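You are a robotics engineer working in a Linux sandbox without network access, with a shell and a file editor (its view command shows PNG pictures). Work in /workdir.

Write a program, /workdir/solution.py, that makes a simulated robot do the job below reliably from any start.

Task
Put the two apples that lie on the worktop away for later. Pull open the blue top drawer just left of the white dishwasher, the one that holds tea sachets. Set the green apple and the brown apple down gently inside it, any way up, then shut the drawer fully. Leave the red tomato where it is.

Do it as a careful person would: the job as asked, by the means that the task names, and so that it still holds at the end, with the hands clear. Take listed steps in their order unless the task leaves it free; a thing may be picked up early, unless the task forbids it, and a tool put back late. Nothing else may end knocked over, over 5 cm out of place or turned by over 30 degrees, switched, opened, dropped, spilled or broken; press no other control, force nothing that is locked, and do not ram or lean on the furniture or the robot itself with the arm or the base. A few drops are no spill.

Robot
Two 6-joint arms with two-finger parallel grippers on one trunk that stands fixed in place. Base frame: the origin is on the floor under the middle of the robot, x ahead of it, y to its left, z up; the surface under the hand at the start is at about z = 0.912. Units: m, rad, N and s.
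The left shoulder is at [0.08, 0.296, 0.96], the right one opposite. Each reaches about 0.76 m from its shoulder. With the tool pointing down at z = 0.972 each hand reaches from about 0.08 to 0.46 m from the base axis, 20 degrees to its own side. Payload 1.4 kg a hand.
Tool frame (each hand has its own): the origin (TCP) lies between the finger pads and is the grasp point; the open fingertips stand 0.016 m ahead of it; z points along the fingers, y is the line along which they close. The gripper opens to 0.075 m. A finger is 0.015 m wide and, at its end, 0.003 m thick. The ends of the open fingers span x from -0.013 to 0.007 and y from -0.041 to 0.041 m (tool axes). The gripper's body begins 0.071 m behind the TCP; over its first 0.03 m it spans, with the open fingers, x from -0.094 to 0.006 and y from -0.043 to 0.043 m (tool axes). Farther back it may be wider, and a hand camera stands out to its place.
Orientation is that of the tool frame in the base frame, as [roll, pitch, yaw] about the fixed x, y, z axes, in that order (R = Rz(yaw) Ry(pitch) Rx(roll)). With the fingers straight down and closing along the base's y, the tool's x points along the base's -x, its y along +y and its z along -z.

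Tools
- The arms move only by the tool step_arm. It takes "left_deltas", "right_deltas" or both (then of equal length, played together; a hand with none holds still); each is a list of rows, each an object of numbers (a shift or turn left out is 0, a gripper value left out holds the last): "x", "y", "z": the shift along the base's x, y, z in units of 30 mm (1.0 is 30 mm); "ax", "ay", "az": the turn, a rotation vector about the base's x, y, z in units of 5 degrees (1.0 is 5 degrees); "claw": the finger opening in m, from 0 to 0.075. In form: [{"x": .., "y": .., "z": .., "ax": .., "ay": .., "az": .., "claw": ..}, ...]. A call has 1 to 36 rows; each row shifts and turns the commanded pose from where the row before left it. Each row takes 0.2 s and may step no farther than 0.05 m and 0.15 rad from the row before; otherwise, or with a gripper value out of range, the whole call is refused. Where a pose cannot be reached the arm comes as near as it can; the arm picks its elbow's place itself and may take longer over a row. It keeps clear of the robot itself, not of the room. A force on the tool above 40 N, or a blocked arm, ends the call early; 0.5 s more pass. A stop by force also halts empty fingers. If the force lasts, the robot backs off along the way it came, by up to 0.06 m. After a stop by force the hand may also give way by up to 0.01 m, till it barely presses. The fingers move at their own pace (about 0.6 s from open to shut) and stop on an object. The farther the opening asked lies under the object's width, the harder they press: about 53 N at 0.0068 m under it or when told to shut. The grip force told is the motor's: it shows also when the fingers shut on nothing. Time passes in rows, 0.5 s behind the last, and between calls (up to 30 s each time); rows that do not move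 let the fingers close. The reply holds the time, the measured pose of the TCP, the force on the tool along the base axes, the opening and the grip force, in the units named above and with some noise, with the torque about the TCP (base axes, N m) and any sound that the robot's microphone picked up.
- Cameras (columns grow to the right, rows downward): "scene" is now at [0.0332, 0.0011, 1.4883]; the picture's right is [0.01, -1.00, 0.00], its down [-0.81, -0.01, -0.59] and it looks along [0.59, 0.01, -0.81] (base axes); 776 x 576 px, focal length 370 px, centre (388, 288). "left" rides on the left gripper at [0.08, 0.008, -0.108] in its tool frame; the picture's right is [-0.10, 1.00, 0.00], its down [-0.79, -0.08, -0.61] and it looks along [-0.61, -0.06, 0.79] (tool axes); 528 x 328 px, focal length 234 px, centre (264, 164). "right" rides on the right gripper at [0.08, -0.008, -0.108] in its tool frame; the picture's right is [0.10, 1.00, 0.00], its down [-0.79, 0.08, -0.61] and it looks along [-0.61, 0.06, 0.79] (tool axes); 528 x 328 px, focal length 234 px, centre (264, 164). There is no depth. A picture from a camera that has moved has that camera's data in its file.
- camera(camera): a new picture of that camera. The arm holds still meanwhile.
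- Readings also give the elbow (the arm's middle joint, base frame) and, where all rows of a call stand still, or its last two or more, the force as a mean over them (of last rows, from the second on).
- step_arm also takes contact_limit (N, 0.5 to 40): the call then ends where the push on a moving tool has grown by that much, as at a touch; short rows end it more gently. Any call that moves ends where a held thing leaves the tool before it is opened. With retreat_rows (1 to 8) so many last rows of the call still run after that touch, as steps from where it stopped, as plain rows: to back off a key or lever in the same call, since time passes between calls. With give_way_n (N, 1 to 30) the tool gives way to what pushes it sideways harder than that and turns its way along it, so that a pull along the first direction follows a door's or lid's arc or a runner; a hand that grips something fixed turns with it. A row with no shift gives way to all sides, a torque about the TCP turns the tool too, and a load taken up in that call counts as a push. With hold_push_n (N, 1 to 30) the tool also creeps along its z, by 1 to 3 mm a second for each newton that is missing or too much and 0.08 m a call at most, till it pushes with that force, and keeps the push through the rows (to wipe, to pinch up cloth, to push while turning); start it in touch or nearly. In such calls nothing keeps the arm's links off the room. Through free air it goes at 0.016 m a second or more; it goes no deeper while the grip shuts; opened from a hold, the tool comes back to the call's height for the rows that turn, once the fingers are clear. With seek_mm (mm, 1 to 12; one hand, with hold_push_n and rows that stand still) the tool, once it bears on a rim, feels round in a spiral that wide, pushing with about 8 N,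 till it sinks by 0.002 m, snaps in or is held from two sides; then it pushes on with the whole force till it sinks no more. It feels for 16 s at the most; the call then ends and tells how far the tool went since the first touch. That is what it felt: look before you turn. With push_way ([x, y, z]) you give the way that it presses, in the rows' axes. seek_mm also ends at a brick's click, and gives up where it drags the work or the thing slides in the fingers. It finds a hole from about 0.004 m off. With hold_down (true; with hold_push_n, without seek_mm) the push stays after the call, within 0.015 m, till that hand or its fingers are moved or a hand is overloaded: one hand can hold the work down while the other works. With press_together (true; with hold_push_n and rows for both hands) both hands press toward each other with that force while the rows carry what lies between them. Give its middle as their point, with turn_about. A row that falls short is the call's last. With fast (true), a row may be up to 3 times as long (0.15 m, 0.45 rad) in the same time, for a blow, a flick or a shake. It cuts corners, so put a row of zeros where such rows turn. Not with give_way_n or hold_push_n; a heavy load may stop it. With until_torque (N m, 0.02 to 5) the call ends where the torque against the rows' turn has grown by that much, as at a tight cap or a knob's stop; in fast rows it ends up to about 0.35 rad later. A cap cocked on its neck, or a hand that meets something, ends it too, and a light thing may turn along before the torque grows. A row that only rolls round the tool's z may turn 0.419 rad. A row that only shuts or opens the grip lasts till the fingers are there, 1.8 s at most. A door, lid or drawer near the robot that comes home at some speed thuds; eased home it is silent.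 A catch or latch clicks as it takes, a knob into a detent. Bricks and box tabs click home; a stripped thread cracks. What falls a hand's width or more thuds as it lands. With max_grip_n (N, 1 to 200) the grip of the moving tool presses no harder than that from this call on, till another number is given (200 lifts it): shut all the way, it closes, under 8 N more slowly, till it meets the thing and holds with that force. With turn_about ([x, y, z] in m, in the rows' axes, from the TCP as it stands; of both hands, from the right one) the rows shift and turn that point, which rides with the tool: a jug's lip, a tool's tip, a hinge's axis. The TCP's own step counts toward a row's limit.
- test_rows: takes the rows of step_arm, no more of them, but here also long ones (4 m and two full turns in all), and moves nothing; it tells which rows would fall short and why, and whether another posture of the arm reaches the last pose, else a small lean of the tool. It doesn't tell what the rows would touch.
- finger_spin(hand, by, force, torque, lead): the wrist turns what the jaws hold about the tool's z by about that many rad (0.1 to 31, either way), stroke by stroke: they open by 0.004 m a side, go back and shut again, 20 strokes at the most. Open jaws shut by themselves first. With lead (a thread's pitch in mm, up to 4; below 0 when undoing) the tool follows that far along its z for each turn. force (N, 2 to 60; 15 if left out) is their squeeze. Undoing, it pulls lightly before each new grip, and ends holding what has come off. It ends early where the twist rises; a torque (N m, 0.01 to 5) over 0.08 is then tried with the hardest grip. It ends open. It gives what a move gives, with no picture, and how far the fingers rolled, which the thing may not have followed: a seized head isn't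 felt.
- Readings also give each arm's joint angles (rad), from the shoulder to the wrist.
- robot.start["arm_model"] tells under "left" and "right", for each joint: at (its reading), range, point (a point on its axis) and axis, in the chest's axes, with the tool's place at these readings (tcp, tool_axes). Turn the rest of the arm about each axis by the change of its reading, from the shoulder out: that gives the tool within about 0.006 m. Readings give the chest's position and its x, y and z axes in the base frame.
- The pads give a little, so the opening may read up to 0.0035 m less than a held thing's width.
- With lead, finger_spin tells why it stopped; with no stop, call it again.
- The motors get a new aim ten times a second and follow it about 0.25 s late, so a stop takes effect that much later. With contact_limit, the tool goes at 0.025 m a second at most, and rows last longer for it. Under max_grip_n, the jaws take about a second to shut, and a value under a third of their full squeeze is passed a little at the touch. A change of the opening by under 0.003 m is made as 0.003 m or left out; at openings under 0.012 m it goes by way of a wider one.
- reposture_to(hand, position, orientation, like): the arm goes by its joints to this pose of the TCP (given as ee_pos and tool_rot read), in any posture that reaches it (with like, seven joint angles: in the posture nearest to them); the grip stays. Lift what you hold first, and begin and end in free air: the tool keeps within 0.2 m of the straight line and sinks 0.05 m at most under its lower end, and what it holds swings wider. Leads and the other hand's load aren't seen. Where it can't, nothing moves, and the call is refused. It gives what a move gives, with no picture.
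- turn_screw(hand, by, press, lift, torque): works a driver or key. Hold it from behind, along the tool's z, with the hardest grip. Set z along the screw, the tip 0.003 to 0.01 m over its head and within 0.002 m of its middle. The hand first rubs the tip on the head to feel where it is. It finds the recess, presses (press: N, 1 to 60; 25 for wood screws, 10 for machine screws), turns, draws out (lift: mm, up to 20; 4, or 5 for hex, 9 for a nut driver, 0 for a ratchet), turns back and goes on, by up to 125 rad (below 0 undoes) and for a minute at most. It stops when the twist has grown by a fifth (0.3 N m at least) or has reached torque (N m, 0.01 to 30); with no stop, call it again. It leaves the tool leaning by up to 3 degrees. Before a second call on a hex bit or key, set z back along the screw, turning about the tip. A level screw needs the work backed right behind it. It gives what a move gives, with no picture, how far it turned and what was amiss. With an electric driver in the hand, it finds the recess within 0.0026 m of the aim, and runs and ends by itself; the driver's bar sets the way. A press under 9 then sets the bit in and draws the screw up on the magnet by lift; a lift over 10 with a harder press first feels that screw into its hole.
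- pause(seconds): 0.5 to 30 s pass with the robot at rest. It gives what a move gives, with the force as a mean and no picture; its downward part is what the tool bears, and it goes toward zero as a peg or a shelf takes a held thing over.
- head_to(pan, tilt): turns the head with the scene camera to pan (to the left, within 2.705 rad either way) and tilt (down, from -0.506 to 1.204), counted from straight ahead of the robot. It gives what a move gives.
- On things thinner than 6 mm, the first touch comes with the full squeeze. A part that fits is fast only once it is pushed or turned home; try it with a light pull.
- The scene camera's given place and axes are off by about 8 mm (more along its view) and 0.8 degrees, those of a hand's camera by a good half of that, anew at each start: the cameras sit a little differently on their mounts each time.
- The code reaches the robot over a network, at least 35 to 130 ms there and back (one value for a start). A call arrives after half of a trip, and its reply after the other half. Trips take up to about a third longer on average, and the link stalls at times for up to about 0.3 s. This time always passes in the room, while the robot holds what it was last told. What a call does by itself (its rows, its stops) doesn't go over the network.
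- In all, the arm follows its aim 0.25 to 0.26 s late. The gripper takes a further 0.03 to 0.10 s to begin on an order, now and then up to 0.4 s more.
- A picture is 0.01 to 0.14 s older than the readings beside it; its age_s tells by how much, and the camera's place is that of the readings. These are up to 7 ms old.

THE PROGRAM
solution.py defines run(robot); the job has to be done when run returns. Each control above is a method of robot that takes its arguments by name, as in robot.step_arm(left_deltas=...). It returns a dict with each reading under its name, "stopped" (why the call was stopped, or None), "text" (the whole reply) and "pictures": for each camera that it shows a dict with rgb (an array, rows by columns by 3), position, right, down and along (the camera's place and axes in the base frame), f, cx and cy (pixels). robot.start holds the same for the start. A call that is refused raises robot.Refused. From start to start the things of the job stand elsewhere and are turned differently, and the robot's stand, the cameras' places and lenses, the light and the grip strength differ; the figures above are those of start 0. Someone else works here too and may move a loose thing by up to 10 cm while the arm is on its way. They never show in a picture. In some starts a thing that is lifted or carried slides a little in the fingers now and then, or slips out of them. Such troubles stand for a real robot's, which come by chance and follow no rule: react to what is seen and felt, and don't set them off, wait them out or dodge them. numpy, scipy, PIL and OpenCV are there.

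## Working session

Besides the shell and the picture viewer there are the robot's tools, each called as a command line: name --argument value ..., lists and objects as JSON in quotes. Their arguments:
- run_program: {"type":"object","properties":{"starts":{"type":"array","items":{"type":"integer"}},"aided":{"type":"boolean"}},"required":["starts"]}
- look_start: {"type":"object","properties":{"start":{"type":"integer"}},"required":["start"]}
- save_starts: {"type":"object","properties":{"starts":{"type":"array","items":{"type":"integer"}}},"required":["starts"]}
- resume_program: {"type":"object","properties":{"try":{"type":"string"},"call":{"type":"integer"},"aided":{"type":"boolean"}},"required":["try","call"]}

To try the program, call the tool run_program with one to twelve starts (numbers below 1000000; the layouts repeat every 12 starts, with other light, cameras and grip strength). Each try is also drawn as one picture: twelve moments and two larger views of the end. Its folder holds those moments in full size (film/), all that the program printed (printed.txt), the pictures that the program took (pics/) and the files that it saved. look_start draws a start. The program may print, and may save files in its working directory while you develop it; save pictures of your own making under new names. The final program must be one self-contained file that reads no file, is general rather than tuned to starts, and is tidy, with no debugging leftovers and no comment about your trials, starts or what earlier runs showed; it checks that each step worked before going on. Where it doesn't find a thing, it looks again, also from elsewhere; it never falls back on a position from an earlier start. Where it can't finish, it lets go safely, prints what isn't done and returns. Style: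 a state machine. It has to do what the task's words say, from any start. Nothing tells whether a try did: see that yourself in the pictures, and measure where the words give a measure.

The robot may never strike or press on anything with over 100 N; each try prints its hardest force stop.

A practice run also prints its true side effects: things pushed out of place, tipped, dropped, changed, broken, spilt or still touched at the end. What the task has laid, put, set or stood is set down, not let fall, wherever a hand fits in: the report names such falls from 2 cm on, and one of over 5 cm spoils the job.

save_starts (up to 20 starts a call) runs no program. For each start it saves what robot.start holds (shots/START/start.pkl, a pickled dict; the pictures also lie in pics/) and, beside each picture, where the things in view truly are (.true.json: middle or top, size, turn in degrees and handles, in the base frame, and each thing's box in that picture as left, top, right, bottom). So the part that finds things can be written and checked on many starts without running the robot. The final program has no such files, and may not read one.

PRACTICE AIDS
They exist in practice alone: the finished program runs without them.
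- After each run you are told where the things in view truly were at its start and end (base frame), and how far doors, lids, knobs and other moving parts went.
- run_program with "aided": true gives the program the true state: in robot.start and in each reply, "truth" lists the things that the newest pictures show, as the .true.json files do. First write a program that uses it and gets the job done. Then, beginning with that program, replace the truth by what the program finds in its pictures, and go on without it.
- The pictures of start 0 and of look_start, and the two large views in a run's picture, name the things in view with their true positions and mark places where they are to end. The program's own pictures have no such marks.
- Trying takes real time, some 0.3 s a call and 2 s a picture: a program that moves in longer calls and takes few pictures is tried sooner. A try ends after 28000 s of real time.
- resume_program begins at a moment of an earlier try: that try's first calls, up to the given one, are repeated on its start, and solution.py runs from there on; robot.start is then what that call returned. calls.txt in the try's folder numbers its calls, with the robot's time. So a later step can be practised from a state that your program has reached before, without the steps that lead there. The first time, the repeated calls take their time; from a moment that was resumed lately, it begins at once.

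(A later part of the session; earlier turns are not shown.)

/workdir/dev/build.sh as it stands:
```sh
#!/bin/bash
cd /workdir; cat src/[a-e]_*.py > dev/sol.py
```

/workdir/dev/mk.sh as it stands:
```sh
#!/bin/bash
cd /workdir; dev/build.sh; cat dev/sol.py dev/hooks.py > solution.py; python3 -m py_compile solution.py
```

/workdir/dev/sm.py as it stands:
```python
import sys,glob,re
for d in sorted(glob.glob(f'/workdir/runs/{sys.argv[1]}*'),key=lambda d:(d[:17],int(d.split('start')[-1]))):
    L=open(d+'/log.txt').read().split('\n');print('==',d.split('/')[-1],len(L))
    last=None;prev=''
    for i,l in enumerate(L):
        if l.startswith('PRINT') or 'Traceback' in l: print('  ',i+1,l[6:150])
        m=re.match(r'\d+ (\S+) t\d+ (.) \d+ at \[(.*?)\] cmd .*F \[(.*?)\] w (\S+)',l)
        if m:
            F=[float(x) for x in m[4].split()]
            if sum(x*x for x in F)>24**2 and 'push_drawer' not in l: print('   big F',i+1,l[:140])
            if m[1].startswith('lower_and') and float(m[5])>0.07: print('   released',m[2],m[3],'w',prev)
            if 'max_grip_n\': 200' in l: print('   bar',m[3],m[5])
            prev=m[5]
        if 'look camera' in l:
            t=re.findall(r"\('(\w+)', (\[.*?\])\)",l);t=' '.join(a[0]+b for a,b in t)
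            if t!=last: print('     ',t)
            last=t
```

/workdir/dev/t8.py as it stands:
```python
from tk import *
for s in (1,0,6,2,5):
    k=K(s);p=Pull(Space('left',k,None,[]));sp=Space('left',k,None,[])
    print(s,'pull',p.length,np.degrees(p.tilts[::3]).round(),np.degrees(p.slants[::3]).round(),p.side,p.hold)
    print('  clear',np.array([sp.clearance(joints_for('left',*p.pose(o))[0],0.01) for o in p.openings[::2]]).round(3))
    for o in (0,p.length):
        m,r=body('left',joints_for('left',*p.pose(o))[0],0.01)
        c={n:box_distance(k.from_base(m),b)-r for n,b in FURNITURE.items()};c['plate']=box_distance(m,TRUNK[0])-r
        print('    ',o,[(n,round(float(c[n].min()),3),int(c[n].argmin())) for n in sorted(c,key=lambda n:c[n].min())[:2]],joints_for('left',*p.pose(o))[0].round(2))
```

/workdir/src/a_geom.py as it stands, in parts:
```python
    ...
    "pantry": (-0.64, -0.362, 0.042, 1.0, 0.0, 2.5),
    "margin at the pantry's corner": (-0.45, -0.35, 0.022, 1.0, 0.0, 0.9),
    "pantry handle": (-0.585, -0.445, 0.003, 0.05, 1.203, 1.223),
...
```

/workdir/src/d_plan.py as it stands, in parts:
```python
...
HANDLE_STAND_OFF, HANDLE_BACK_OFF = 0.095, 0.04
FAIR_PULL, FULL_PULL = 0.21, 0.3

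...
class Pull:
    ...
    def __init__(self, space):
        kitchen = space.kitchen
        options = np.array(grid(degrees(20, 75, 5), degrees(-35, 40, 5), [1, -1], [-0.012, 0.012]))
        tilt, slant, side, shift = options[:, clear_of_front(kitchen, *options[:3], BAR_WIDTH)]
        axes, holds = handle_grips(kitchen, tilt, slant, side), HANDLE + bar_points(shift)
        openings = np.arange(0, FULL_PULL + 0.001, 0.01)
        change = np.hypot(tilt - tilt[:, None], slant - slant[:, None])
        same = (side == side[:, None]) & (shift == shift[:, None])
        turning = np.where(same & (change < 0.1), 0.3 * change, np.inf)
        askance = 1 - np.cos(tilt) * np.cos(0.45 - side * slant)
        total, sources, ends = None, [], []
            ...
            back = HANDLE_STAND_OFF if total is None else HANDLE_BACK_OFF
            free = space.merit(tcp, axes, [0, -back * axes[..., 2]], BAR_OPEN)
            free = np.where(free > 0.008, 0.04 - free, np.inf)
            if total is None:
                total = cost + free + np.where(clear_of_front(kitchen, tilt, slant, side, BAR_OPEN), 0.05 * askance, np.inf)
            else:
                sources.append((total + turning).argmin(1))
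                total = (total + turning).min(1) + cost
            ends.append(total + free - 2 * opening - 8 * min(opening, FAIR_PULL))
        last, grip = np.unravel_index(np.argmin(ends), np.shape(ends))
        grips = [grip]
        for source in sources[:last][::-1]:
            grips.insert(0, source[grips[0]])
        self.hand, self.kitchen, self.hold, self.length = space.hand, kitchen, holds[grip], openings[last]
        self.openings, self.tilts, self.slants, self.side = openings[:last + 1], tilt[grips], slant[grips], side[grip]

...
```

```bash
cd /workdir; python3 - <<'E'
def sub(f,a,b):
    s=open(f).read(); assert s.count(a)==1,(f,a,s.count(a)); open(f,'w').write(s.replace(a,b))
sub('src/a_geom.py','(-0.45, -0.35, 0.022, 1.0, 0.0, 0.9)','(-0.45, -0.352, 0.027, 1.0, 0.0, 0.9)')
sub('src/d_plan.py','[1, -1], [-0.012, 0.012]','[1, -1], [-0.024, -0.018, -0.012, 0.012]')
sub('src/d_plan.py','- 2 * opening - 8 * min','- 4 * opening - 6 * min')
sub('src/d_plan.py','0.21, 0.3','0.21, 0.28')
E
dev/mk.sh; cd dev; time python3 t8.py
```

```text
1 pull 0.28 [40. 40. 40. 40. 40. 40. 40. 40. 40. 40.] [35. 35. 35. 35. 35. 35. 35. 40. 40. 40.] -1.0 [ 0.0008 -0.024   0.7807]
  clear [0.015 0.035 0.055 0.06  0.06  0.06  0.06  0.06  0.06  0.059 0.042 0.035 0.023 0.021 0.021]
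     0 [('dishwasher', 0.015, 74), ('frame', 0.025, 15)] [-0.56  1.05  1.47 -0.33  0.44 -1.41]
     0.28 [("margin at the pantry's corner", 0.021, 48), ('plate', 0.026, 9)] [-0.36  0.65  2.77 -1.3   0.35 -1.28]
0 pull 0.28 [40. 40. 40. 40. 40. 40. 40. 40. 40. 40.] [35. 35. 35. 35. 35. 35. 35. 40. 40. 40.] -1.0 [ 0.0008 -0.024   0.7807]
  clear [0.015 0.035 0.055 0.06  0.06  0.06  0.06  0.06  0.06  0.059 0.042 0.035 0.023 0.021 0.021]
     0 [('dishwasher', 0.015, 74), ('frame', 0.025, 15)] [-0.47  1.09  1.39 -0.32  0.36 -1.35]
     0.28 [("margin at the pantry's corner", 0.021, 48), ('pantry', 0.036, 48)] [-0.18  0.66  2.68 -1.24  0.2  -1.19]
6 pull 0.28 [35. 35. 35. 35. 35. 35. 35. 35. 35. 35.] [30. 30. 30. 30. 30. 30. 30. 35. 35. 35.] 1.0 [ 0.0008 -0.024   0.7807]
  clear [0.018 0.03  0.044 0.06  0.06  0.06  0.06  0.06  0.06  0.045 0.036 0.026 0.022 0.022 0.022]
     0 [('dishwasher', 0.018, 59), ('frame', 0.024, 14)] [-0.61  1.42  0.84 -0.13  0.38  1.68]
     0.28 [("margin at the pantry's corner", 0.022, 74), ('pantry', 0.037, 74)] [-0.49  0.86  2.44 -1.21  0.36  1.75]
2 pull 0.28 [30. 30. 30. 30. 30. 30. 30. 30. 30. 30.] [30. 30. 30. 30. 30. 30. 35. 35. 35. 35.] 1.0 [ 0.0008 -0.024   0.7807]
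  clear [0.02  0.032 0.046 0.06  0.06  0.06  0.06  0.06  0.057 0.046 0.032 0.024 0.022 0.022 0.022]
     0 [('dishwasher', 0.02, 59), ('frame', 0.023, 14)] [-0.52  1.47  0.79 -0.23  0.29  1.71]
     0.28 [("margin at the pantry's corner", 0.022, 74), ('pantry', 0.037, 74)] [-0.33  0.93  2.38 -1.31  0.21  1.8 ]
5 pull 0.23 [55. 55. 55. 55. 65. 75. 75. 75.] [-10. -10. -10. -10. -10. -10. -10. -10.] -1.0 [0.0002 0.012  0.7892]
  clear [0.016 0.035 0.05  0.06  0.06  0.042 0.045 0.049 0.034 0.023 0.02  0.02 ]
     0 [('worktop', 0.016, 57), ('frame', 0.028, 13)] [ 0.86  0.64  2.    0.22 -0.57 -0.74]
     0.23 [('pantry', 0.018, 5), ('plate', 0.02, 74)] [ 1.36  0.42  2.24  0.6  -0.29 -0.17]
real	0m11.064s
user	0m11.045s
sys	0m0.208s
```

run_program --starts '[1,7,6,10,2]' --aided true

```text
start 1: the program ran to its end; ended at 175 s after 123 calls; force stops 1, the hardest at 45 N; side effects: none; picture: runs/017_start1/film.png
truly, at the start (base frame, m): toaster drawer middle [0.776, -0.145, 0.771], slid to 0.0 (shut 0.0, open 0.34); greening apple middle [0.457, -0.482, 0.94], turned -49.0 degrees; russet apple middle [0.294, -0.554, 0.94], turned 50.0 degrees; dishwasher start button middle [0.194, -0.448, 0.806], slid to -0.0 (shut 0.0, open 0.002); dishwasher cancel button middle [0.24, -0.402, 0.806], slid to -0.0 (shut 0.0, open 0.002); dishwasher quick button middle [0.296, -0.346, 0.806], slid to -0.0 (shut 0.0, open 0.002); plum tomato middle [0.408, -0.648, 0.932], turned -134.0 degrees; dishwasher normal button middle [0.325, -0.317, 0.806], slid to -0.0 (shut 0.0, open 0.002); dishwasher heavy button middle [0.353, -0.289, 0.806], slid to -0.0 (shut 0.0, open 0.002); disposer switch middle [0.038, -0.626, 0.791], turned to -24.0 degrees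 (shut -24.0, open 24.0)
truly, at the end (base frame, m): toaster drawer middle [0.776, -0.144, 0.771], slid to 0.0001 (shut 0.0, open 0.34)
truly, parts that move: toaster drawer slides from 0 (shut) to 340 (open) mm: 0 at the start, 0 to 279.3 on the way, 0.1 at the end; dishwasher start button slides from 0 (shut) to 2 (open) mm: -0 at the start, -0 to -0 on the way, -0 at the end; dishwasher cancel button slides from 0 (shut) to 2 (open) mm: -0 at the start, -0 to -0 on the way, -0 at the end; dishwasher quick button slides from 0 (shut) to 2 (open) mm: -0 at the start, -0 to -0 on the way, -0 at the end; dishwasher normal button slides from 0 (shut) to 2 (open) mm: -0 at the start, -0 to -0 on the way, -0 at the end; dishwasher heavy button slides from 0 (shut) to 2 (open) mm: -0 at the start, -0 to -0 on the way, -0 at the end; disposer switch turns from -24 (shut) to 24 (open) degrees: -24 at the start, -24 to -24 on the way, -24 at the end; small pull-out board slides from 0 (shut) to 300 (open) mm: 0 at the start, 0 to 0 on the way, 0 at the end
done: both apples are in the shut drawer

start 7: the program ran to its end; ended at 167 s after 112 calls; force stops 0; side effects: none; picture: runs/017_start7/film.png
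truly, at the start (base frame, m): toaster drawer middle [0.811, -0.109, 0.771], slid to 0.0 (shut 0.0, open 0.34); greening apple middle [0.589, -0.235, 0.94], turned 106.0 degrees; russet apple middle [0.414, -0.491, 0.94], turned -72.0 degrees; dishwasher start button middle [0.229, -0.413, 0.806], slid to -0.0 (shut 0.0, open 0.002); dishwasher cancel button middle [0.275, -0.367, 0.806], slid to -0.0 (shut 0.0, open 0.002); dishwasher quick button middle [0.332, -0.31, 0.806], slid to -0.0 (shut 0.0, open 0.002); dishwasher normal button middle [0.36, -0.282, 0.806], slid to -0.0 (shut 0.0, open 0.002); dishwasher heavy button middle [0.388, -0.254, 0.806], slid to -0.0 (shut 0.0, open 0.002); plum tomato middle [0.619, -0.521, 0.932], turned -134.0 degrees
truly, at the end (base frame, m): toaster drawer middle [0.811, -0.109, 0.771], slid to 0.0 (shut 0.0, open 0.34); dishwasher start button middle [0.229, -0.413, 0.806], slid to -0.0 (shut 0.0, open 0.002); dishwasher heavy button middle [0.388, -0.254, 0.806], slid to -0.0 (shut 0.0, open 0.002); dishwasher cancel button middle [0.275, -0.367, 0.806], slid to -0.0 (shut 0.0, open 0.002); plum tomato middle [0.619, -0.521, 0.932], turned -134.0 degrees
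truly, parts that move: toaster drawer slides from 0 (shut) to 340 (open) mm: 0 at the start, 0 to 276.8 on the way, 0 at the end; dishwasher start button slides from 0 (shut) to 2 (open) mm: -0 at the start, -0 to -0 on the way, -0 at the end; dishwasher cancel button slides from 0 (shut) to 2 (open) mm: -0 at the start, -0 to -0 on the way, -0 at the end; dishwasher quick button slides from 0 (shut) to 2 (open) mm: -0 at the start, -0 to -0 on the way, -0 at the end; dishwasher normal button slides from 0 (shut) to 2 (open) mm: -0 at the start, -0 to -0 on the way, -0 at the end; dishwasher heavy button slides from 0 (shut) to 2 (open) mm: -0 at the start, -0 to -0 on the way, -0 at the end; small pull-out board slides from 0 (shut) to 300 (open) mm: 0 at the start, 0 to 0 on the way, 0 at the end; microwave start key slides from 0 (shut) to 2 (open) mm: -0 at the start, -0 to -0 on the way, -0 at the end
done: both apples are in the shut drawer

start 6: the program ran to its end; ended at 164 s after 115 calls; force stops 0; side effects: none; picture: runs/017_start6/film.png
truly, at the start (base frame, m): toaster drawer middle [0.847, -0.145, 0.771], slid to 0.0 (shut 0.0, open 0.34); greening apple middle [0.404, -0.402, 0.94], turned 61.0 degrees; dishwasher quick button middle [0.367, -0.346, 0.806], slid to -0.0 (shut 0.0, open 0.002); dishwasher normal button middle [0.395, -0.317, 0.806], slid to -0.0 (shut 0.0, open 0.002); dishwasher cancel button middle [0.31, -0.402, 0.806], slid to -0.0 (shut 0.0, open 0.002); dishwasher heavy button middle [0.424, -0.289, 0.806], slid to -0.0 (shut 0.0, open 0.002); dishwasher start button middle [0.264, -0.448, 0.806], slid to -0.0 (shut 0.0, open 0.002); pull-out pantry middle [0.555, 0.562, 0.806], slid to -0.0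 (shut 0.0, open 0.5); dishwasher door middle [0.39, -0.362, 0.508], turned to 0.0 degrees (shut 0.0, open 88.0); disposer switch middle [0.109, -0.626, 0.791], turned to -24.0 degrees (shut -24.0, open 24.0); plum tomato middle [0.472, -0.655, 0.932], turned -134.0 degrees
truly, at the end (base frame, m): toaster drawer middle [0.846, -0.144, 0.771], slid to 0.0003 (shut 0.0, open 0.34); plum tomato middle [0.472, -0.655, 0.932], turned -134.0 degrees; dishwasher start button middle [0.264, -0.448, 0.806], slid to -0.0 (shut 0.0, open 0.002); dishwasher cancel button middle [0.31, -0.402, 0.806], slid to -0.0 (shut 0.0, open 0.002)
truly, parts that move: toaster drawer slides from 0 (shut) to 340 (open) mm: 0 at the start, 0 to 284 on the way, 0.3 at the end; dishwasher quick button slides from 0 (shut) to 2 (open) mm: -0 at the start, -0 to -0 on the way, -0 at the end; dishwasher normal button slides from 0 (shut) to 2 (open) mm: -0 at the start, -0 to -0 on the way, -0 at the end; dishwasher cancel button slides from 0 (shut) to 2 (open) mm: -0 at the start, -0 to -0 on the way, -0 at the end; dishwasher heavy button slides from 0 (shut) to 2 (open) mm: -0 at the start, -0 to -0 on the way, -0 at the end; dishwasher start button slides from 0 (shut) to 2 (open) mm: -0 at the start, -0 to -0 on the way, -0 at the end; pull-out pantry slides from 0 (shut) to 500 (open) mm: -0 at the start, -0 to -0 on the way, -0 at the end; dishwasher door turns from 0 (shut) to 88 (open) degrees: 0 at the start, 0 to 0 on the way, 0 at the end
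done: both apples are in the shut drawer

start 10: the program ran to its end; ended at 228 s after 164 calls; force stops 0; side effects: none; picture: runs/017_start10/film.png
truly, at the start (base frame, m): toaster drawer middle [0.601, 0.496, 0.771], slid to 0.0 (shut 0.0, open 0.34); greening apple middle [0.495, 0.224, 0.94], turned 105.0 degrees; russet apple middle [0.602, 0.026, 0.94], turned 14.0 degrees; disposer switch middle [0.42, -0.366, 0.791], turned to -24.0 degrees (shut -24.0, open 24.0); dishwasher start button middle [0.404, -0.13, 0.806], slid to -0.0 (shut 0.0, open 0.002); dishwasher cancel button middle [0.404, -0.065, 0.806], slid to -0.0 (shut 0.0, open 0.002); dishwasher quick button middle [0.404, 0.015, 0.806], slid to -0.0 (shut 0.0, open 0.002); pull-out pantry middle [-0.105, 0.79, 0.806], slid to 0.0 (shut 0.0, open 0.5); dishwasher normal button middle [0.404, 0.055, 0.806], slid to -0.0 (shut 0.0, open 0.002); dishwasher heavy button middle [0.404, 0.095, 0.806], slid to -0.0 (shut 0.0, open 0.002); microwave door middle [0.556, 0.753, 1.054], turned to 0.0 degrees (shut 0.0, open 95.0)
truly, at the end (base frame, m): toaster drawer middle [0.459, 0.496, 0.771], slid to 0.1419 (shut 0.0, open 0.34); greening apple middle [0.345, 0.535, 0.779], turned 176.0 degrees; toaster drawer inside top [0.521, 0.496, 0.748], turned -90.0 degrees; russet apple middle [0.4, 0.471, 0.778], turned 131.0 degrees; disposer switch middle [0.42, -0.366, 0.791], turned to -24.0 degrees (shut -24.0, open 24.0); microwave popcorn key middle [0.65, 0.584, 1.098], slid to -0.0 (shut 0.0, open 0.002); microwave drink key middle [0.65, 0.584, 1.075], slid to -0.0 (shut 0.0, open 0.002); microwave one key middle [0.65, 0.584, 1.053], slid to -0.0 (shut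 0.0, open 0.002); microwave potato key middle [0.662, 0.566, 1.098], slid to -0.0 (shut 0.0, open 0.002); microwave soup key middle [0.662, 0.566, 1.075], slid to -0.0 (shut 0.0, open 0.002); microwave four key middle [0.65, 0.584, 1.03], slid to -0.0 (shut 0.0, open 0.002); microwave two key middle [0.662, 0.566, 1.053], slid to -0.0 (shut 0.0, open 0.002); microwave pizza key middle [0.673, 0.548, 1.098], slid to -0.0 (shut 0.0, open 0.002); microwave door middle [0.556, 0.753, 1.054], turned to 0.0 degrees (shut 0.0, open 95.0); microwave seven key middle [0.65, 0.584, 1.008], slid to -0.0 (shut 0.0, open 0.002); microwave reheat key middle [0.673, 0.548, 1.075], slid to -0.0 (shut 0.0, open 0.002)
truly, parts that move: toaster drawer slides from 0 (shut) to 340 (open) mm: 0 at the start, 0 to 227.3 on the way, 141.9 at the end; disposer switch turns from -24 (shut) to 24 (open) degrees: -24 at the start, -24 to -24 on the way, -24 at the end; dishwasher start button slides from 0 (shut) to 2 (open) mm: -0 at the start, -0 to -0 on the way, -0 at the end; dishwasher cancel button slides from 0 (shut) to 2 (open) mm: -0 at the start, -0 to -0 on the way, -0 at the end; dishwasher quick button slides from 0 (shut) to 2 (open) mm: -0 at the start, -0 to -0 on the way, -0 at the end; pull-out pantry slides from 0 (shut) to 500 (open) mm: 0 at the start, 0 to 0 on the way, 0 at the end; dishwasher normal button slides from 0 (shut) to 2 (open) mm: -0 at the start, -0 to -0 on the way, -0 at the end; dishwasher heavy button slides from 0 (shut) to 2 (open) mm: -0 at the start, -0 to -0 on the way, -0 at the end
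take_handle: the fingers missed the handle
take_handle: the fingers missed the handle
take_handle: the fingers missed the handle
take_handle: the fingers missed the handle
take_handle: the fingers missed the handle
not done: the drawer is not shut

start 2: the program ran to its end; ended at 333 s after 255 calls; force stops 0; side effects: none; picture: runs/017_start2/film.png
truly, at the start (base frame, m): toaster drawer middle [0.882, -0.109, 0.771], slid to 0.0 (shut 0.0, open 0.34); greening apple middle [0.622, -0.177, 0.94], turned 105.0 degrees; russet apple middle [0.573, -0.319, 0.94], turned 90.0 degrees; dishwasher cancel button middle [0.346, -0.367, 0.806], slid to -0.0 (shut 0.0, open 0.002); dishwasher quick button middle [0.402, -0.31, 0.806], slid to -0.0 (shut 0.0, open 0.002); dishwasher start button middle [0.3, -0.413, 0.806], slid to -0.0 (shut 0.0, open 0.002); dishwasher normal button middle [0.431, -0.282, 0.806], slid to -0.0 (shut 0.0, open 0.002); dishwasher heavy button middle [0.459, -0.254, 0.806], slid to -0.0 (shut 0.0, open 0.002); dishwasher door middle [0.425, -0.326, 0.508], turned to 0.0 degrees (shut 0.0, open 88.0); plum tomato middle [0.677, -0.45, 0.932], turned -134.0 degrees; pull-out pantry middle [0.591, 0.597, 0.806], slid to 0.0 (shut 0.0, open 0.5)
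truly, at the end (base frame, m): toaster drawer middle [0.882, -0.109, 0.771], slid to 0.0002 (shut 0.0, open 0.34); greening apple middle [0.948, -0.058, 0.781], turned 127.0 degrees; dishwasher heavy button middle [0.459, -0.254, 0.806], slid to -0.0 (shut 0.0, open 0.002); dishwasher normal button middle [0.431, -0.282, 0.806], slid to -0.0 (shut 0.0, open 0.002); dishwasher quick button middle [0.402, -0.31, 0.806], slid to -0.0 (shut 0.0, open 0.002); dishwasher start button middle [0.3, -0.413, 0.806], slid to -0.0 (shut 0.0, open 0.002); dishwasher cancel button middle [0.346, -0.367, 0.806], slid to -0.0 (shut 0.0, open 0.002)
truly, parts that move: toaster drawer slides from 0 (shut) to 340 (open) mm: 0 at the start, 0 to 282.6 on the way, 0.2 at the end; dishwasher cancel button slides from 0 (shut) to 2 (open) mm: -0 at the start, -0 to -0 on the way, -0 at the end; dishwasher quick button slides from 0 (shut) to 2 (open) mm: -0 at the start, -0 to -0 on the way, -0 at the end; dishwasher start button slides from 0 (shut) to 2 (open) mm: -0 at the start, -0 to -0 on the way, -0 at the end; dishwasher normal button slides from 0 (shut) to 2 (open) mm: -0 at the start, -0 to -0 on the way, -0 at the end; dishwasher heavy button slides from 0 (shut) to 2 (open) mm: -0 at the start, -0 to -0 on the way, -0 at the end; dishwasher door turns from 0 (shut) to 88 (open) degrees: 0 at the start, 0 to 0 on the way, 0 at the end; pull-out pantry slides from 0 (shut) to 500 (open) mm: 0 at the start, 0 to 0 on the way, 0 at the end
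pick: the green apple is not where it was
pick: the green apple is not where it was
pick: the green apple is not where it was
pick: the green apple is not where it was
pick: there is no longer room for that grip on the green apple
done: both apples are in the shut drawer
```

```bash
cd /workdir; python3 dev/sm.py 017; grep -n "stopped" runs/017_start1/log.txt | cut -c1-300
```

```text
== 017_start1 180
      t[0.212, 0.0, 0.771] g[0.224, -0.464, 0.94] r[0.16, -0.63, 0.94]
   bar -0.0054 -0.0239  0.7799 0.0083
      t[-0.068, 0.001, 0.771] g[0.224, -0.464, 0.94] r[0.16, -0.63, 0.94]
   released r -0.0564 -0.0382  0.785  w 0.0628
      t[-0.067, 0.001, 0.771] g[-0.041, -0.039, 0.779] r[0.16, -0.63, 0.94]
   released r -0.1332 -0.0393  0.785  w 0.0621
      t[-0.066, 0.001, 0.771] g[-0.018, -0.034, 0.779] r[-0.111, -0.042, 0.779]
      t[0.211, 0.001, 0.771] r[0.167, -0.042, 0.779]
   179 done: both apples are in the shut drawer
== 017_start2 429
      t[0.212, 0.002, 0.771] g[0.076, -0.23, 0.94] r[0.142, -0.365, 0.94]
   bar  0.0015 -0.0159  0.7865 0.012
      t[-0.067, 0.002, 0.771] g[0.076, -0.23, 0.94] r[0.142, -0.365, 0.94]
   63 pick: the green apple is not where it was
      t[-0.067, 0.002, 0.771] g[0.156, -0.206, 0.94] r[0.142, -0.365, 0.94]
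   released r  0.0571 -0.2948  0.9399 w 0.0628
      t[-0.067, 0.002, 0.771] g[0.055, -0.286, 0.94] r[0.142, -0.365, 0.94]
   149 pick: the green apple is not where it was
   180 pick: the green apple is not where it was
   206 pick: the green apple is not where it was
      t[-0.067, 0.002, 0.771] g[0.056, -0.287, 0.94] r[0.142, -0.365, 0.94]
   229 pick: there is no longer room for that grip on the green apple
   released l -0.0833  0.0605  0.7971 w 0.0621
      t[-0.067, 0.002, 0.771] g[-0.056, 0.084, 0.781] r[0.142, -0.365, 0.94]
   released r  0.0522 -0.3312  0.9411 w 0.0633
      t[-0.067, 0.002, 0.771] g[-0.056, 0.084, 0.781] r[0.051, -0.327, 0.94]
   released l -0.1754 -0.0166  0.7871 w 0.0639
      t[-0.067, 0.002, 0.771] g[-0.056, 0.084, 0.781] r[-0.154, -0.009, 0.781]
   bar -0.2761 -0.0299  0.7871 0.0126
      t[0.212, 0.002, 0.771] g[0.222, 0.085, 0.781] r[0.124, -0.009, 0.781]
   428 done: both apples are in the shut drawer
== 017_start6 173
      t[0.213, -0.0, 0.771] g[0.08, -0.495, 0.94] r[0.183, -0.602, 0.94]
   big F 27 19 take_handle t33 l 6 at [-0.001  -0.0226  0.785 ] cmd [ 20.1  15.  -14.9] got [14.  14.2 -7.1] F [-27.  -9.  11.] w 0.0276 0.1   
   bar  0.0008 -0.0219  0.7879 0.0138
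      t[-0.067, 0.001, 0.771] g[0.08, -0.495, 0.94] r[0.183, -0.602, 0.94]
   released r -0.0527 -0.0416  0.7864 w 0.0629
      t[-0.065, 0.001, 0.771] g[-0.062, -0.051, 0.779] r[0.183, -0.602, 0.94]
   released r -0.1502 -0.0402  0.7895 w 0.0627
      t[-0.065, 0.001, 0.771] g[-0.061, -0.052, 0.779] r[-0.146, -0.043, 0.779]
      t[0.212, 0.0, 0.771] r[0.131, -0.044, 0.779]
   172 done: both apples are in the shut drawer
== 017_start7 169
      t[0.213, -0.001, 0.771] g[0.144, -0.247, 0.94] r[0.201, -0.552, 0.94]
   bar -0.0024 -0.0243  0.7818 0.0086
      t[-0.063, -0.001, 0.771] g[0.144, -0.247, 0.94] r[0.201, -0.552, 0.94]
   released r -0.0496 -0.0413  0.7842 w 0.0637
      t[-0.063, -0.001, 0.771] g[-0.055, -0.045, 0.779] r[0.201, -0.552, 0.94]
   released r -0.1475 -0.0383  0.7825 w 0.0624
      t[-0.062, -0.001, 0.771] g[-0.055, -0.045, 0.779] r[-0.144, -0.04, 0.779]
      t[0.213, -0.001, 0.771] r[0.131, -0.04, 0.779]
   168 done: both apples are in the shut drawer
== 017_start10 264
      t[0.212, 0.0, 0.771] g[0.106, -0.272, 0.94] r[0.213, -0.47, 0.94]
   bar -0.0007  0.0108  0.7876 0.0069
      t[-0.015, 0.0, 0.771] g[0.106, -0.272, 0.94] r[0.213, -0.47, 0.94]
   released l -0.1303  0.0452  0.7763 w 0.0626
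      t[-0.013, 0.0, 0.771] g[-0.126, 0.039, 0.779] r[0.213, -0.47, 0.94]
   released l -0.0768 -0.0425  0.7748 w 0.0619
      t[-0.013, 0.0, 0.771] g[-0.126, 0.039, 0.779] r[-0.071, -0.025, 0.778]
   bar -0.2285  0.0467  0.8073 0.0
   166 take_handle: the fingers missed the handle
      t[-0.001, 0.0, 0.771] g[-0.114, 0.039, 0.779] r[-0.06, -0.025, 0.778]
   bar -0.213   0.0456  0.8073 0.0
   188 take_handle: the fingers missed the handle
      t[0.019, 0.0, 0.771] g[-0.095, 0.039, 0.779] r[-0.04, -0.025, 0.778]
   bar -0.1914  0.0458  0.8068 0.0
   208 take_handle: the fingers missed the handle
      t[0.041, 0.0, 0.771] g[-0.073, 0.039, 0.779] r[-0.018, -0.025, 0.778]
   bar -0.174   0.0468  0.8071 0.0
   231 take_handle: the fingers missed the handle
      t[0.052, 0.0, 0.771] g[-0.062, 0.039, 0.779] r[-0.007, -0.025, 0.778]
   bar -0.1604  0.0461  0.8072 0.0
   253 take_handle: the fingers missed the handle
      t[0.07, 0.0, 0.771] g[-0.044, 0.039, 0.779] r[0.011, -0.025, 0.778]
   263 not done: the drawer is not shut
170:119 let_go_of_handle<push_drawer t169 l 1 at [-0.0058 -0.0229  0.7743] cmd [0. 0. 0.] got [-0.8  1.2 -4.2] F [ 6.  0. -1.] w 0.0184 0.0  stopped in row 1 (left hand): the force on the tool passed its limit at 45 N (the readings are from after the stop); the commanded pose is now the measured one
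```

```bash
cd /workdir; n=$(grep -n "take_handle" runs/017_start10/log.txt | sed -n '1p' | cut -d: -f1); grep -n -E "take_handle|front_seen|calibrate|PRINT|let_go|drawer_opening|recover" runs/017_start10/log.txt | cut -c1-200 | head -90
```

```text
12:11 take_handle t18 l 1 at [-0.1867  0.0278  0.9818] cmd [0. 0. 0.] got [-0.2  0.1  0. ] F [1. 2. 0.] w 0.0281 0.2   
14:12 travel<take_handle t21 l 8 at [-0.0516  0.0273  0.8683] cmd [ 134.9    0.1 -118.4] got [ 135.1   -0.5 -113.5] F [1. 0. 4.] w 0.0281 0.1   
15:13 take_handle t21 l 1 at [-0.0517  0.0254  0.8622] cmd [-0.2  0.7 -4.9] got [-0.1 -1.9 -6.1] F [-0. -1.  1.] w 0.0281 0.0   
16:14 sight_handle<take_handle camera left [('toaste', [0.212, 0.0, 0.771]), ('greeni', [0.106, -0.272, 0.94]), ('russet', [0.213, -0.47, 0.94])]
18:    front_seen ((([-20.4,  -3.2,  -8.1]), ([ 1.8, -1.5,  3.3])), ([0.71, 0.9 , 0.71, 0.33])) 1.1s
19:    calibrate left [ 0. 22.  5.] -> [-1.  1.  0.] [-1.4  0.3  1.   1.2 -0.2 -2.2] 0.005
20:15 take_handle t24 l 4 at [-0.0236  0.0211  0.8213] cmd [ 29.8  11.5 -38.3] got [ 27.4  13.2 -36.3] F [0. 1. 1.] w 0.0281 0.1   
21:16 sight_handle<take_handle camera left [('toaste', [0.212, 0.0, 0.771]), ('greeni', [0.106, -0.272, 0.94]), ('russet', [0.213, -0.47, 0.94])]
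23:    front_seen ((([-1.5,  1.4, -1. ]), ([0.2, 0.6, 1.7])), ([0.72, 0.94, 0.65, 0.42])) 1.3s
24:    calibrate left [-2.  2. -0.] -> [-1.  1.  0.] [-1.7  0.2  1.2  1.1  0.  -3.2] 0.005
25:17 take_handle t27 l 1 at [-0.0147  0.0182  0.812 ] cmd [  7.5  -2.5 -10.5] got [ 8.4 -1.9 -9.5] F [-3. -2.  2.] w 0.0281 0.1   
26:18 take_handle t28 l 7 at [-0.0022  0.0114  0.787 ] cmd [ 17.7  -4.8 -24.1] got [ 13.2  -6.4 -25. ] F [-5. -3.  4.] w 0.0279 0.0   
27:19 take_handle t30 l 1 at [-0.0007  0.0108  0.7876] cmd [0. 0. 0.] got [ 1.7 -0.4  0.6] F [-6. -4.  4.] w 0.0069 56.0 {'max_grip_n': 200}  
34:    drawer_opening ((0.17599999999999982), (0.1801762140898385)) 0.0s
43:    drawer_opening ((0.22699999999999979), (0.22483823204733408)) 0.0s
47:32 let_go_of_handle<choose_hand t44 l 1 at [-0.2352  0.0183  0.7858] cmd [0. 0. 0.] got [-4.6 -1.9 -0.8] F [0. 1. 1.] w 0.0283 0.1   
48:33 let_go_of_handle<choose_hand t46 l 6 at [-0.2404  0.0137  0.8184] cmd [-2.4  6.4 40.9] got [-5.4 -5.2 32.5] F [ 1.  0. -4.] w 0.0283 0.0   
49:34 let_go_of_handle<choose_hand t46 l 2 at [-0.2369  0.024   0.8276] cmd [ 3.  11.6  8.4] got [ 3.2 10.3  9.7] F [ 0. -1. -0.] w 0.0283 0.0   
61:    calibrate left [ -5. -23. -11.] -> [ -6. -20.  -7.] [-2.  -0.6  1.2  1.3  1.2 -3.6] [0.004, 0.004, 0.0025]
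100:    drawer_opening ((0.22499999999999978), (0.22699999999999979)) 0.0s
114:    calibrate left [-11. -25.   3.] -> [ -9. -19.   0.] [-1.3 -0.5  1.3  1.2  0.7 -2.9] [0.004, 0.004, 0.0025]
151:    drawer_opening ((0.22599999999999978), (0.22499999999999978)) 0.0s
154:102 take_handle t139 l 1 at [-0.1588 -0.0164  1.1469] cmd [0. 0. 0.] got [-0.8  0.4  2.3] F [-0. -0. -2.] w 0.0281 0.0   
156:103 travel<take_handle t143 l 15 at [-0.2401  0.0284  0.8302] cmd [ -84.2   49.3 -333.1] got [ -84.5   50.8 -327.3] F [-0.  2.  1.] w 0.0281 0.0   
157:104 take_handle t144 l 1 at [-0.2402  0.0264  0.8239] cmd [ 0.3 -1.6 -5.8] got [-0.1 -2.  -6.6] F [ 1. -1.  2.] w 0.0281 0.2   
158:105 sight_handle<take_handle camera left [('toaste', [-0.013, 0.0, 0.771]), ('greeni', [-0.126, 0.039, 0.779]), ('russet', [-0.071, -0.025, 0.778])]
160:    front_seen ((([-31.1,   6.1, -13.8]), ([ 0. , -4.6, -1.4])), ([0.56, 0.54, 0.61, 0.55])) 0.7s
161:    calibrate left [-8. 33.  6.] -> [-7. 28.  4.] [-1.1 -1.1  3.1 -0.1  0.  -3.3] 0.005
162:106 take_handle t146 l 2 at [-0.2382  0.0419  0.819 ] cmd [-0.9 23.  -2.8] got [ 0.5 20.  -3. ] F [ 1. -6.  1.] w 0.0281 0.1   
163:107 take_handle t147 l 1 at [-0.2393  0.0458  0.8199] cmd [-1.4  3.   0.2] got [-1.2  3.8  0.9] F [ 1. -4.  0.] w 0.0281 0.1   
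164:108 take_handle t148 l 6 at [-0.2348  0.0451  0.8048] cmd [  8.3  -4.5 -29.4] got [  4.8  -0.3 -15.5] F [-4.  0. 11.] w 0.0281 0.0   
165:109 take_handle t150 l 1 at [-0.2285  0.0467  0.8073] cmd [0. 0. 0.] got [6.3 1.6 2.6] F [-3.  2. 12.] w 0.0 42.1 {'max_grip_n': 200}  
166:PRINT take_handle: the fingers missed the handle
167:110 recover t150 l 1 at [-0.2321  0.0468  0.8045] cmd [0. 0. 0.] got [-3.6  0.1 -2.8] F [-2.  0. 10.] w 0.0279 0.1   
168:111 recover t152 l 6 at [-0.232   0.0394  0.8376] cmd [-1.1  1.2 54. ] got [ 0.3 -8.1 33.8] F [-1.  0. -2.] w 0.0279 0.0   
173:    drawer_opening ((0.2129999999999998), (0.22599999999999978)) 0.0s
176:114 take_handle t157 l 1 at [-0.1604 -0.0114  1.1466] cmd [0. 0. 0.] got [0.  0.  0.2] F [-1.  1. -2.] w 0.0279 0.0   
178:115 travel<take_handle t161 l 14 at [-0.2283  0.0428  0.8338] cmd [ -70.8   68.  -331.3] got [ -69.6   64.  -325.8] F [ 1. -0.  3.] w 0.0279 0.0   
179:116 take_handle t162 l 1 at [-0.2291  0.0421  0.8264] cmd [-1.2  4.  -5.5] got [-1.1 -0.7 -8. ] F [-0. -4.  1.] w 0.0279 0.1   
180:117 take_handle t162 l 1 at [-0.2286  0.0497  0.8291] cmd [-0.1  4.7  2.5] got [0.3 7.6 2.9] F [ 0. -3.  1.] w 0.0279 0.1   
181:118 sight_handle<take_handle camera left [('toaste', [-0.001, 0.0, 0.771]), ('greeni', [-0.114, 0.039, 0.779]), ('russet', [-0.06, -0.025, 0.778])]
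183:    front_seen (None, ([0.54, 0.52, 0.61, 0.51])) 0.7s
184:119 take_handle t164 l 1 at [-0.2274  0.0488  0.8215] cmd [  2.4  -4.4 -10.2] got [ 1.3 -0.7 -7.7] F [-1.  1.  2.] w 0.0279 0.0   
185:120 take_handle t165 l 1 at [-0.2271  0.045   0.8185] cmd [ 1.1 -3.7 -2.5] got [ 0.5 -3.7 -3.2] F [-0.  0.  2.] w 0.0279 0.0   
186:121 take_handle t167 l 6 at [-0.2197  0.0433  0.8048] cmd [  8.3  -4.6 -29.4] got [  7.8  -1.4 -14.1] F [-4.  0. 12.] w 0.0279 0.0   
187:122 take_handle t168 l 1 at [-0.213   0.0456  0.8073] cmd [0. 0. 0.] got [6.7 2.4 2.5] F [-3.  1. 12.] w 0.0 42.6 {'max_grip_n': 200}  
188:PRINT take_handle: the fingers missed the handle
189:123 recover t169 l 1 at [-0.2166  0.0454  0.8039] cmd [0. 0. 0.] got [-3.6 -0.2 -3.3] F [-3.  0. 12.] w 0.0279 0.5   
190:124 recover t170 l 6 at [-0.2209  0.0378  0.8359] cmd [-4.7  3.3 54. ] got [-4.3 -8.4 32.6] F [ 0.  0. -2.] w 0.0279 0.2   
195:    drawer_opening ((0.1929999999999998), (0.2129999999999998)) 0.0s
198:127 take_handle t175 l 1 at [-0.1596 -0.0181  1.1473] cmd [0. 0. 0.] got [0.5 0.1 0.4] F [-1.  1.  0.] w 0.0279 0.0   
200:128 travel<take_handle t179 l 14 at [-0.2099  0.052   0.8341] cmd [ -50.8   75.  -331.8] got [ -51.7   80.2 -326. ] F [-1. -4.  2.] w 0.0279 0.0   
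201:129 take_handle t180 l 1 at [-0.2091  0.0473  0.8278] cmd [ 0.9 -5.2 -5.8] got [ 0.9 -4.7 -6.7] F [ 1. -1.  2.] w 0.0279 0.0   
202:130 sight_handle<take_handle camera left [('toaste', [0.019, 0.0, 0.771]), ('greeni', [-0.095, 0.039, 0.779]), ('russet', [-0.04, -0.025, 0.778])]
204:    front_seen (None, ([0.51, 0.5 , 0.61, 0.44])) 0.8s
205:131 take_handle t182 l 1 at [-0.2072  0.0458  0.8197] cmd [ 2.8 -2.  -8.8] got [ 2.1 -1.2 -8.3] F [-0.  0.  2.] w 0.0279 0.0   
206:132 take_handle t183 l 6 at [-0.1977  0.0434  0.8045] cmd [  8.3  -4.6 -29.4] got [  9.9  -2.  -15.6] F [-5.  2. 12.] w 0.0279 0.1   
207:133 take_handle t184 l 1 at [-0.1914  0.0458  0.8068] cmd [0. 0. 0.] got [6.4 2.4 2.4] F [-3.  3. 12.] w 0.0 43.0 {'max_grip_n': 200}  
208:PRINT take_handle: the fingers missed the handle
209:134 recover t185 l 1 at [-0.1945  0.0455  0.8034] cmd [0. 0. 0.] got [-3.2 -0.2 -3.4] F [-4.  2. 10.] w 0.0279 0.7   
210:135 recover t187 l 6 at [-0.2077  0.0415  0.8347] cmd [-13.    7.   51.6] got [-13.7  -4.9  31.7] F [ 1. -0. -3.] w 0.0279 0.1   
215:    drawer_opening ((0.17299999999999985), (0.1929999999999998)) 0.0s
218:138 take_handle t192 l 1 at [-0.1583 -0.0166  1.146 ] cmd [0. 0. 0.] got [ 0.1 -0.1  0.1] F [-1.  1. -1.] w 0.0279 0.0   
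220:139 travel<take_handle t196 l 13 at [-0.1908  0.0451  0.8329] cmd [ -31.2   73.5 -330.4] got [ -32.8   71.9 -325.7] F [-1. -5.  2.] w 0.0279 0.1   
221:140 take_handle t196 l 1 at [-0.1881  0.0472  0.8276] cmd [ 1.5  1.6 -4.7] got [ 2.6  2.  -5.8] F [-0. -6.  1.] w 0.0279 0.0   
222:141 sight_handle<take_handle camera left [('toaste', [0.041, 0.0, 0.771]), ('greeni', [-0.073, 0.039, 0.779]), ('russet', [-0.018, -0.025, 0.778])]
224:    front_seen (None, ([0.48, 0.47, 0.61, 0.4 ])) 0.9s
225:142 take_handle t198 l 1 at [-0.1865  0.0491  0.8225] cmd [ 1.7 -2.  -8.6] got [ 1.6  2.  -5.2] F [0. 0. 2.] w 0.0279 0.1   
226:143 take_handle t199 l 1 at [-0.188   0.044   0.8176] cmd [ 0.1 -4.  -3.4] got [-1.4 -4.9 -5.1] F [-0.  1.  1.] w 0.0279 0.1   
227:144 take_handle t200 l 1 at [-0.187   0.043   0.8181] cmd [1.5 0.9 1.7] got [ 1.1 -1.   0.5] F [-0. -1.  1.] w 0.0279 0.0   
228:145 take_handle t201 l 1 at [-0.1873  0.0447  0.8188] cmd [0.4 1.9 1.2] got [-0.4  1.6  0.7] F [-1. -4. -0.] w 0.0279 0.0   
229:146 take_handle t202 l 7 at [-0.18    0.0452  0.8047] cmd [  8.4  -4.7 -29.3] got [  7.7   0.9 -14.3] F [-3.  2. 10.] w 0.0279 0.1   
230:147 take_handle t204 l 1 at [-0.174   0.0468  0.8071] cmd [0. 0. 0.] got [6.  1.6 2.5] F [-3.  1. 10.] w 0.0 42.7 {'max_grip_n': 200}  
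231:PRINT take_handle: the fingers missed the handle
232:148 recover t204 l 1 at [-0.1772  0.0468  0.8042] cmd [0. 0. 0.] got [-3.2  0.  -3. ] F [-3.  1. 10.] w 0.0279 0.0   
233:149 recover t206 l 6 at [-0.1875  0.0446  0.8361] cmd [-12.7   6.7  51.3] got [-10.9  -3.   32.4] F [ 0. -1. -2.] w 0.0279 0.0   
238:    drawer_opening ((0.16099999999999984), (0.17299999999999985)) 0.0s
241:152 take_handle t211 l 1 at [-0.0432  0.0053  1.1109] cmd [0. 0. 0.] got [ 0.1 -0.1  0.1] F [ 0.  0. -2.] w 0.0279 0.0   
243:153 travel<take_handle t215 l 13 at [-0.1773  0.0459  0.838 ] cmd [-136.7   48.  -295. ] got [-136.8   47.1 -285. ] F [-1. -2.  2.] w 0.0279 0.1   
244:154 take_handle t216 l 1 at [-0.177   0.043   0.8264] cmd [  0.1   0.9 -10. ] got [  0.3  -2.9 -12.5] F [-1. -5.  1.] w 0.0279 0.1   
245:155 take_handle t216 l 1 at [-0.1762  0.0475  0.8282] cmd [-0.2  3.8  2.5] got [0.6 4.5 2. ] F [-2. -4.  0.] w 0.0279 0.0   
246:156 sight_handle<take_handle camera left [('toaste', [0.052, 0.0, 0.771]), ('greeni', [-0.062, 0.039, 0.779]), ('russet', [-0.007, -0.025, 0.778])]
248:    front_seen (None, ([0.5 , 0.5 , 0.61, 0.39])) 0.9s
249:157 take_handle t218 l 1 at [-0.1735  0.0498  0.823 ] cmd [ 2.  -2.3 -9.2] got [ 2.8  2.5 -5.2] F [-1. -1.  2.] w 0.0279 0.1   
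250:158 take_handle t219 l 1 at [-0.1746  0.0447  0.8183] cmd [-0.8 -4.8 -4. ] got [-0.9 -5.  -4.9] F [-1. -1.  3.] w 0.0279 0.0   
251:159 take_handle t221 l 6 at [-0.1665  0.0436  0.8042] cmd [  8.4  -4.7 -29.3] got [  8.5  -0.8 -14.5] F [-5. -0. 11.] w 0.0279 0.1   
252:160 take_handle t222 l 1 at [-0.1604  0.0461  0.8072] cmd [0. 0. 0.] got [6.1 2.5 3.1] F [-3.  1. 12.] w 0.0 43.6 {'max_grip_n': 200}  
253:PRINT take_handle: the fingers missed the handle
254:161 recover t223 l 1 at [-0.1638  0.0458  0.8038] cmd [0. 0. 0.] got [-3.4 -0.3 -3.4] F [-3.  0. 10.] w 0.0279 0.0   
255:162 recover t225 l 6 at [-0.1765  0.0429  0.8323] cmd [-12.7   7.5  51.6] got [-13.3  -3.6  28.9] F [ 0. -1. -3.] w 0.0279 0.0   
```

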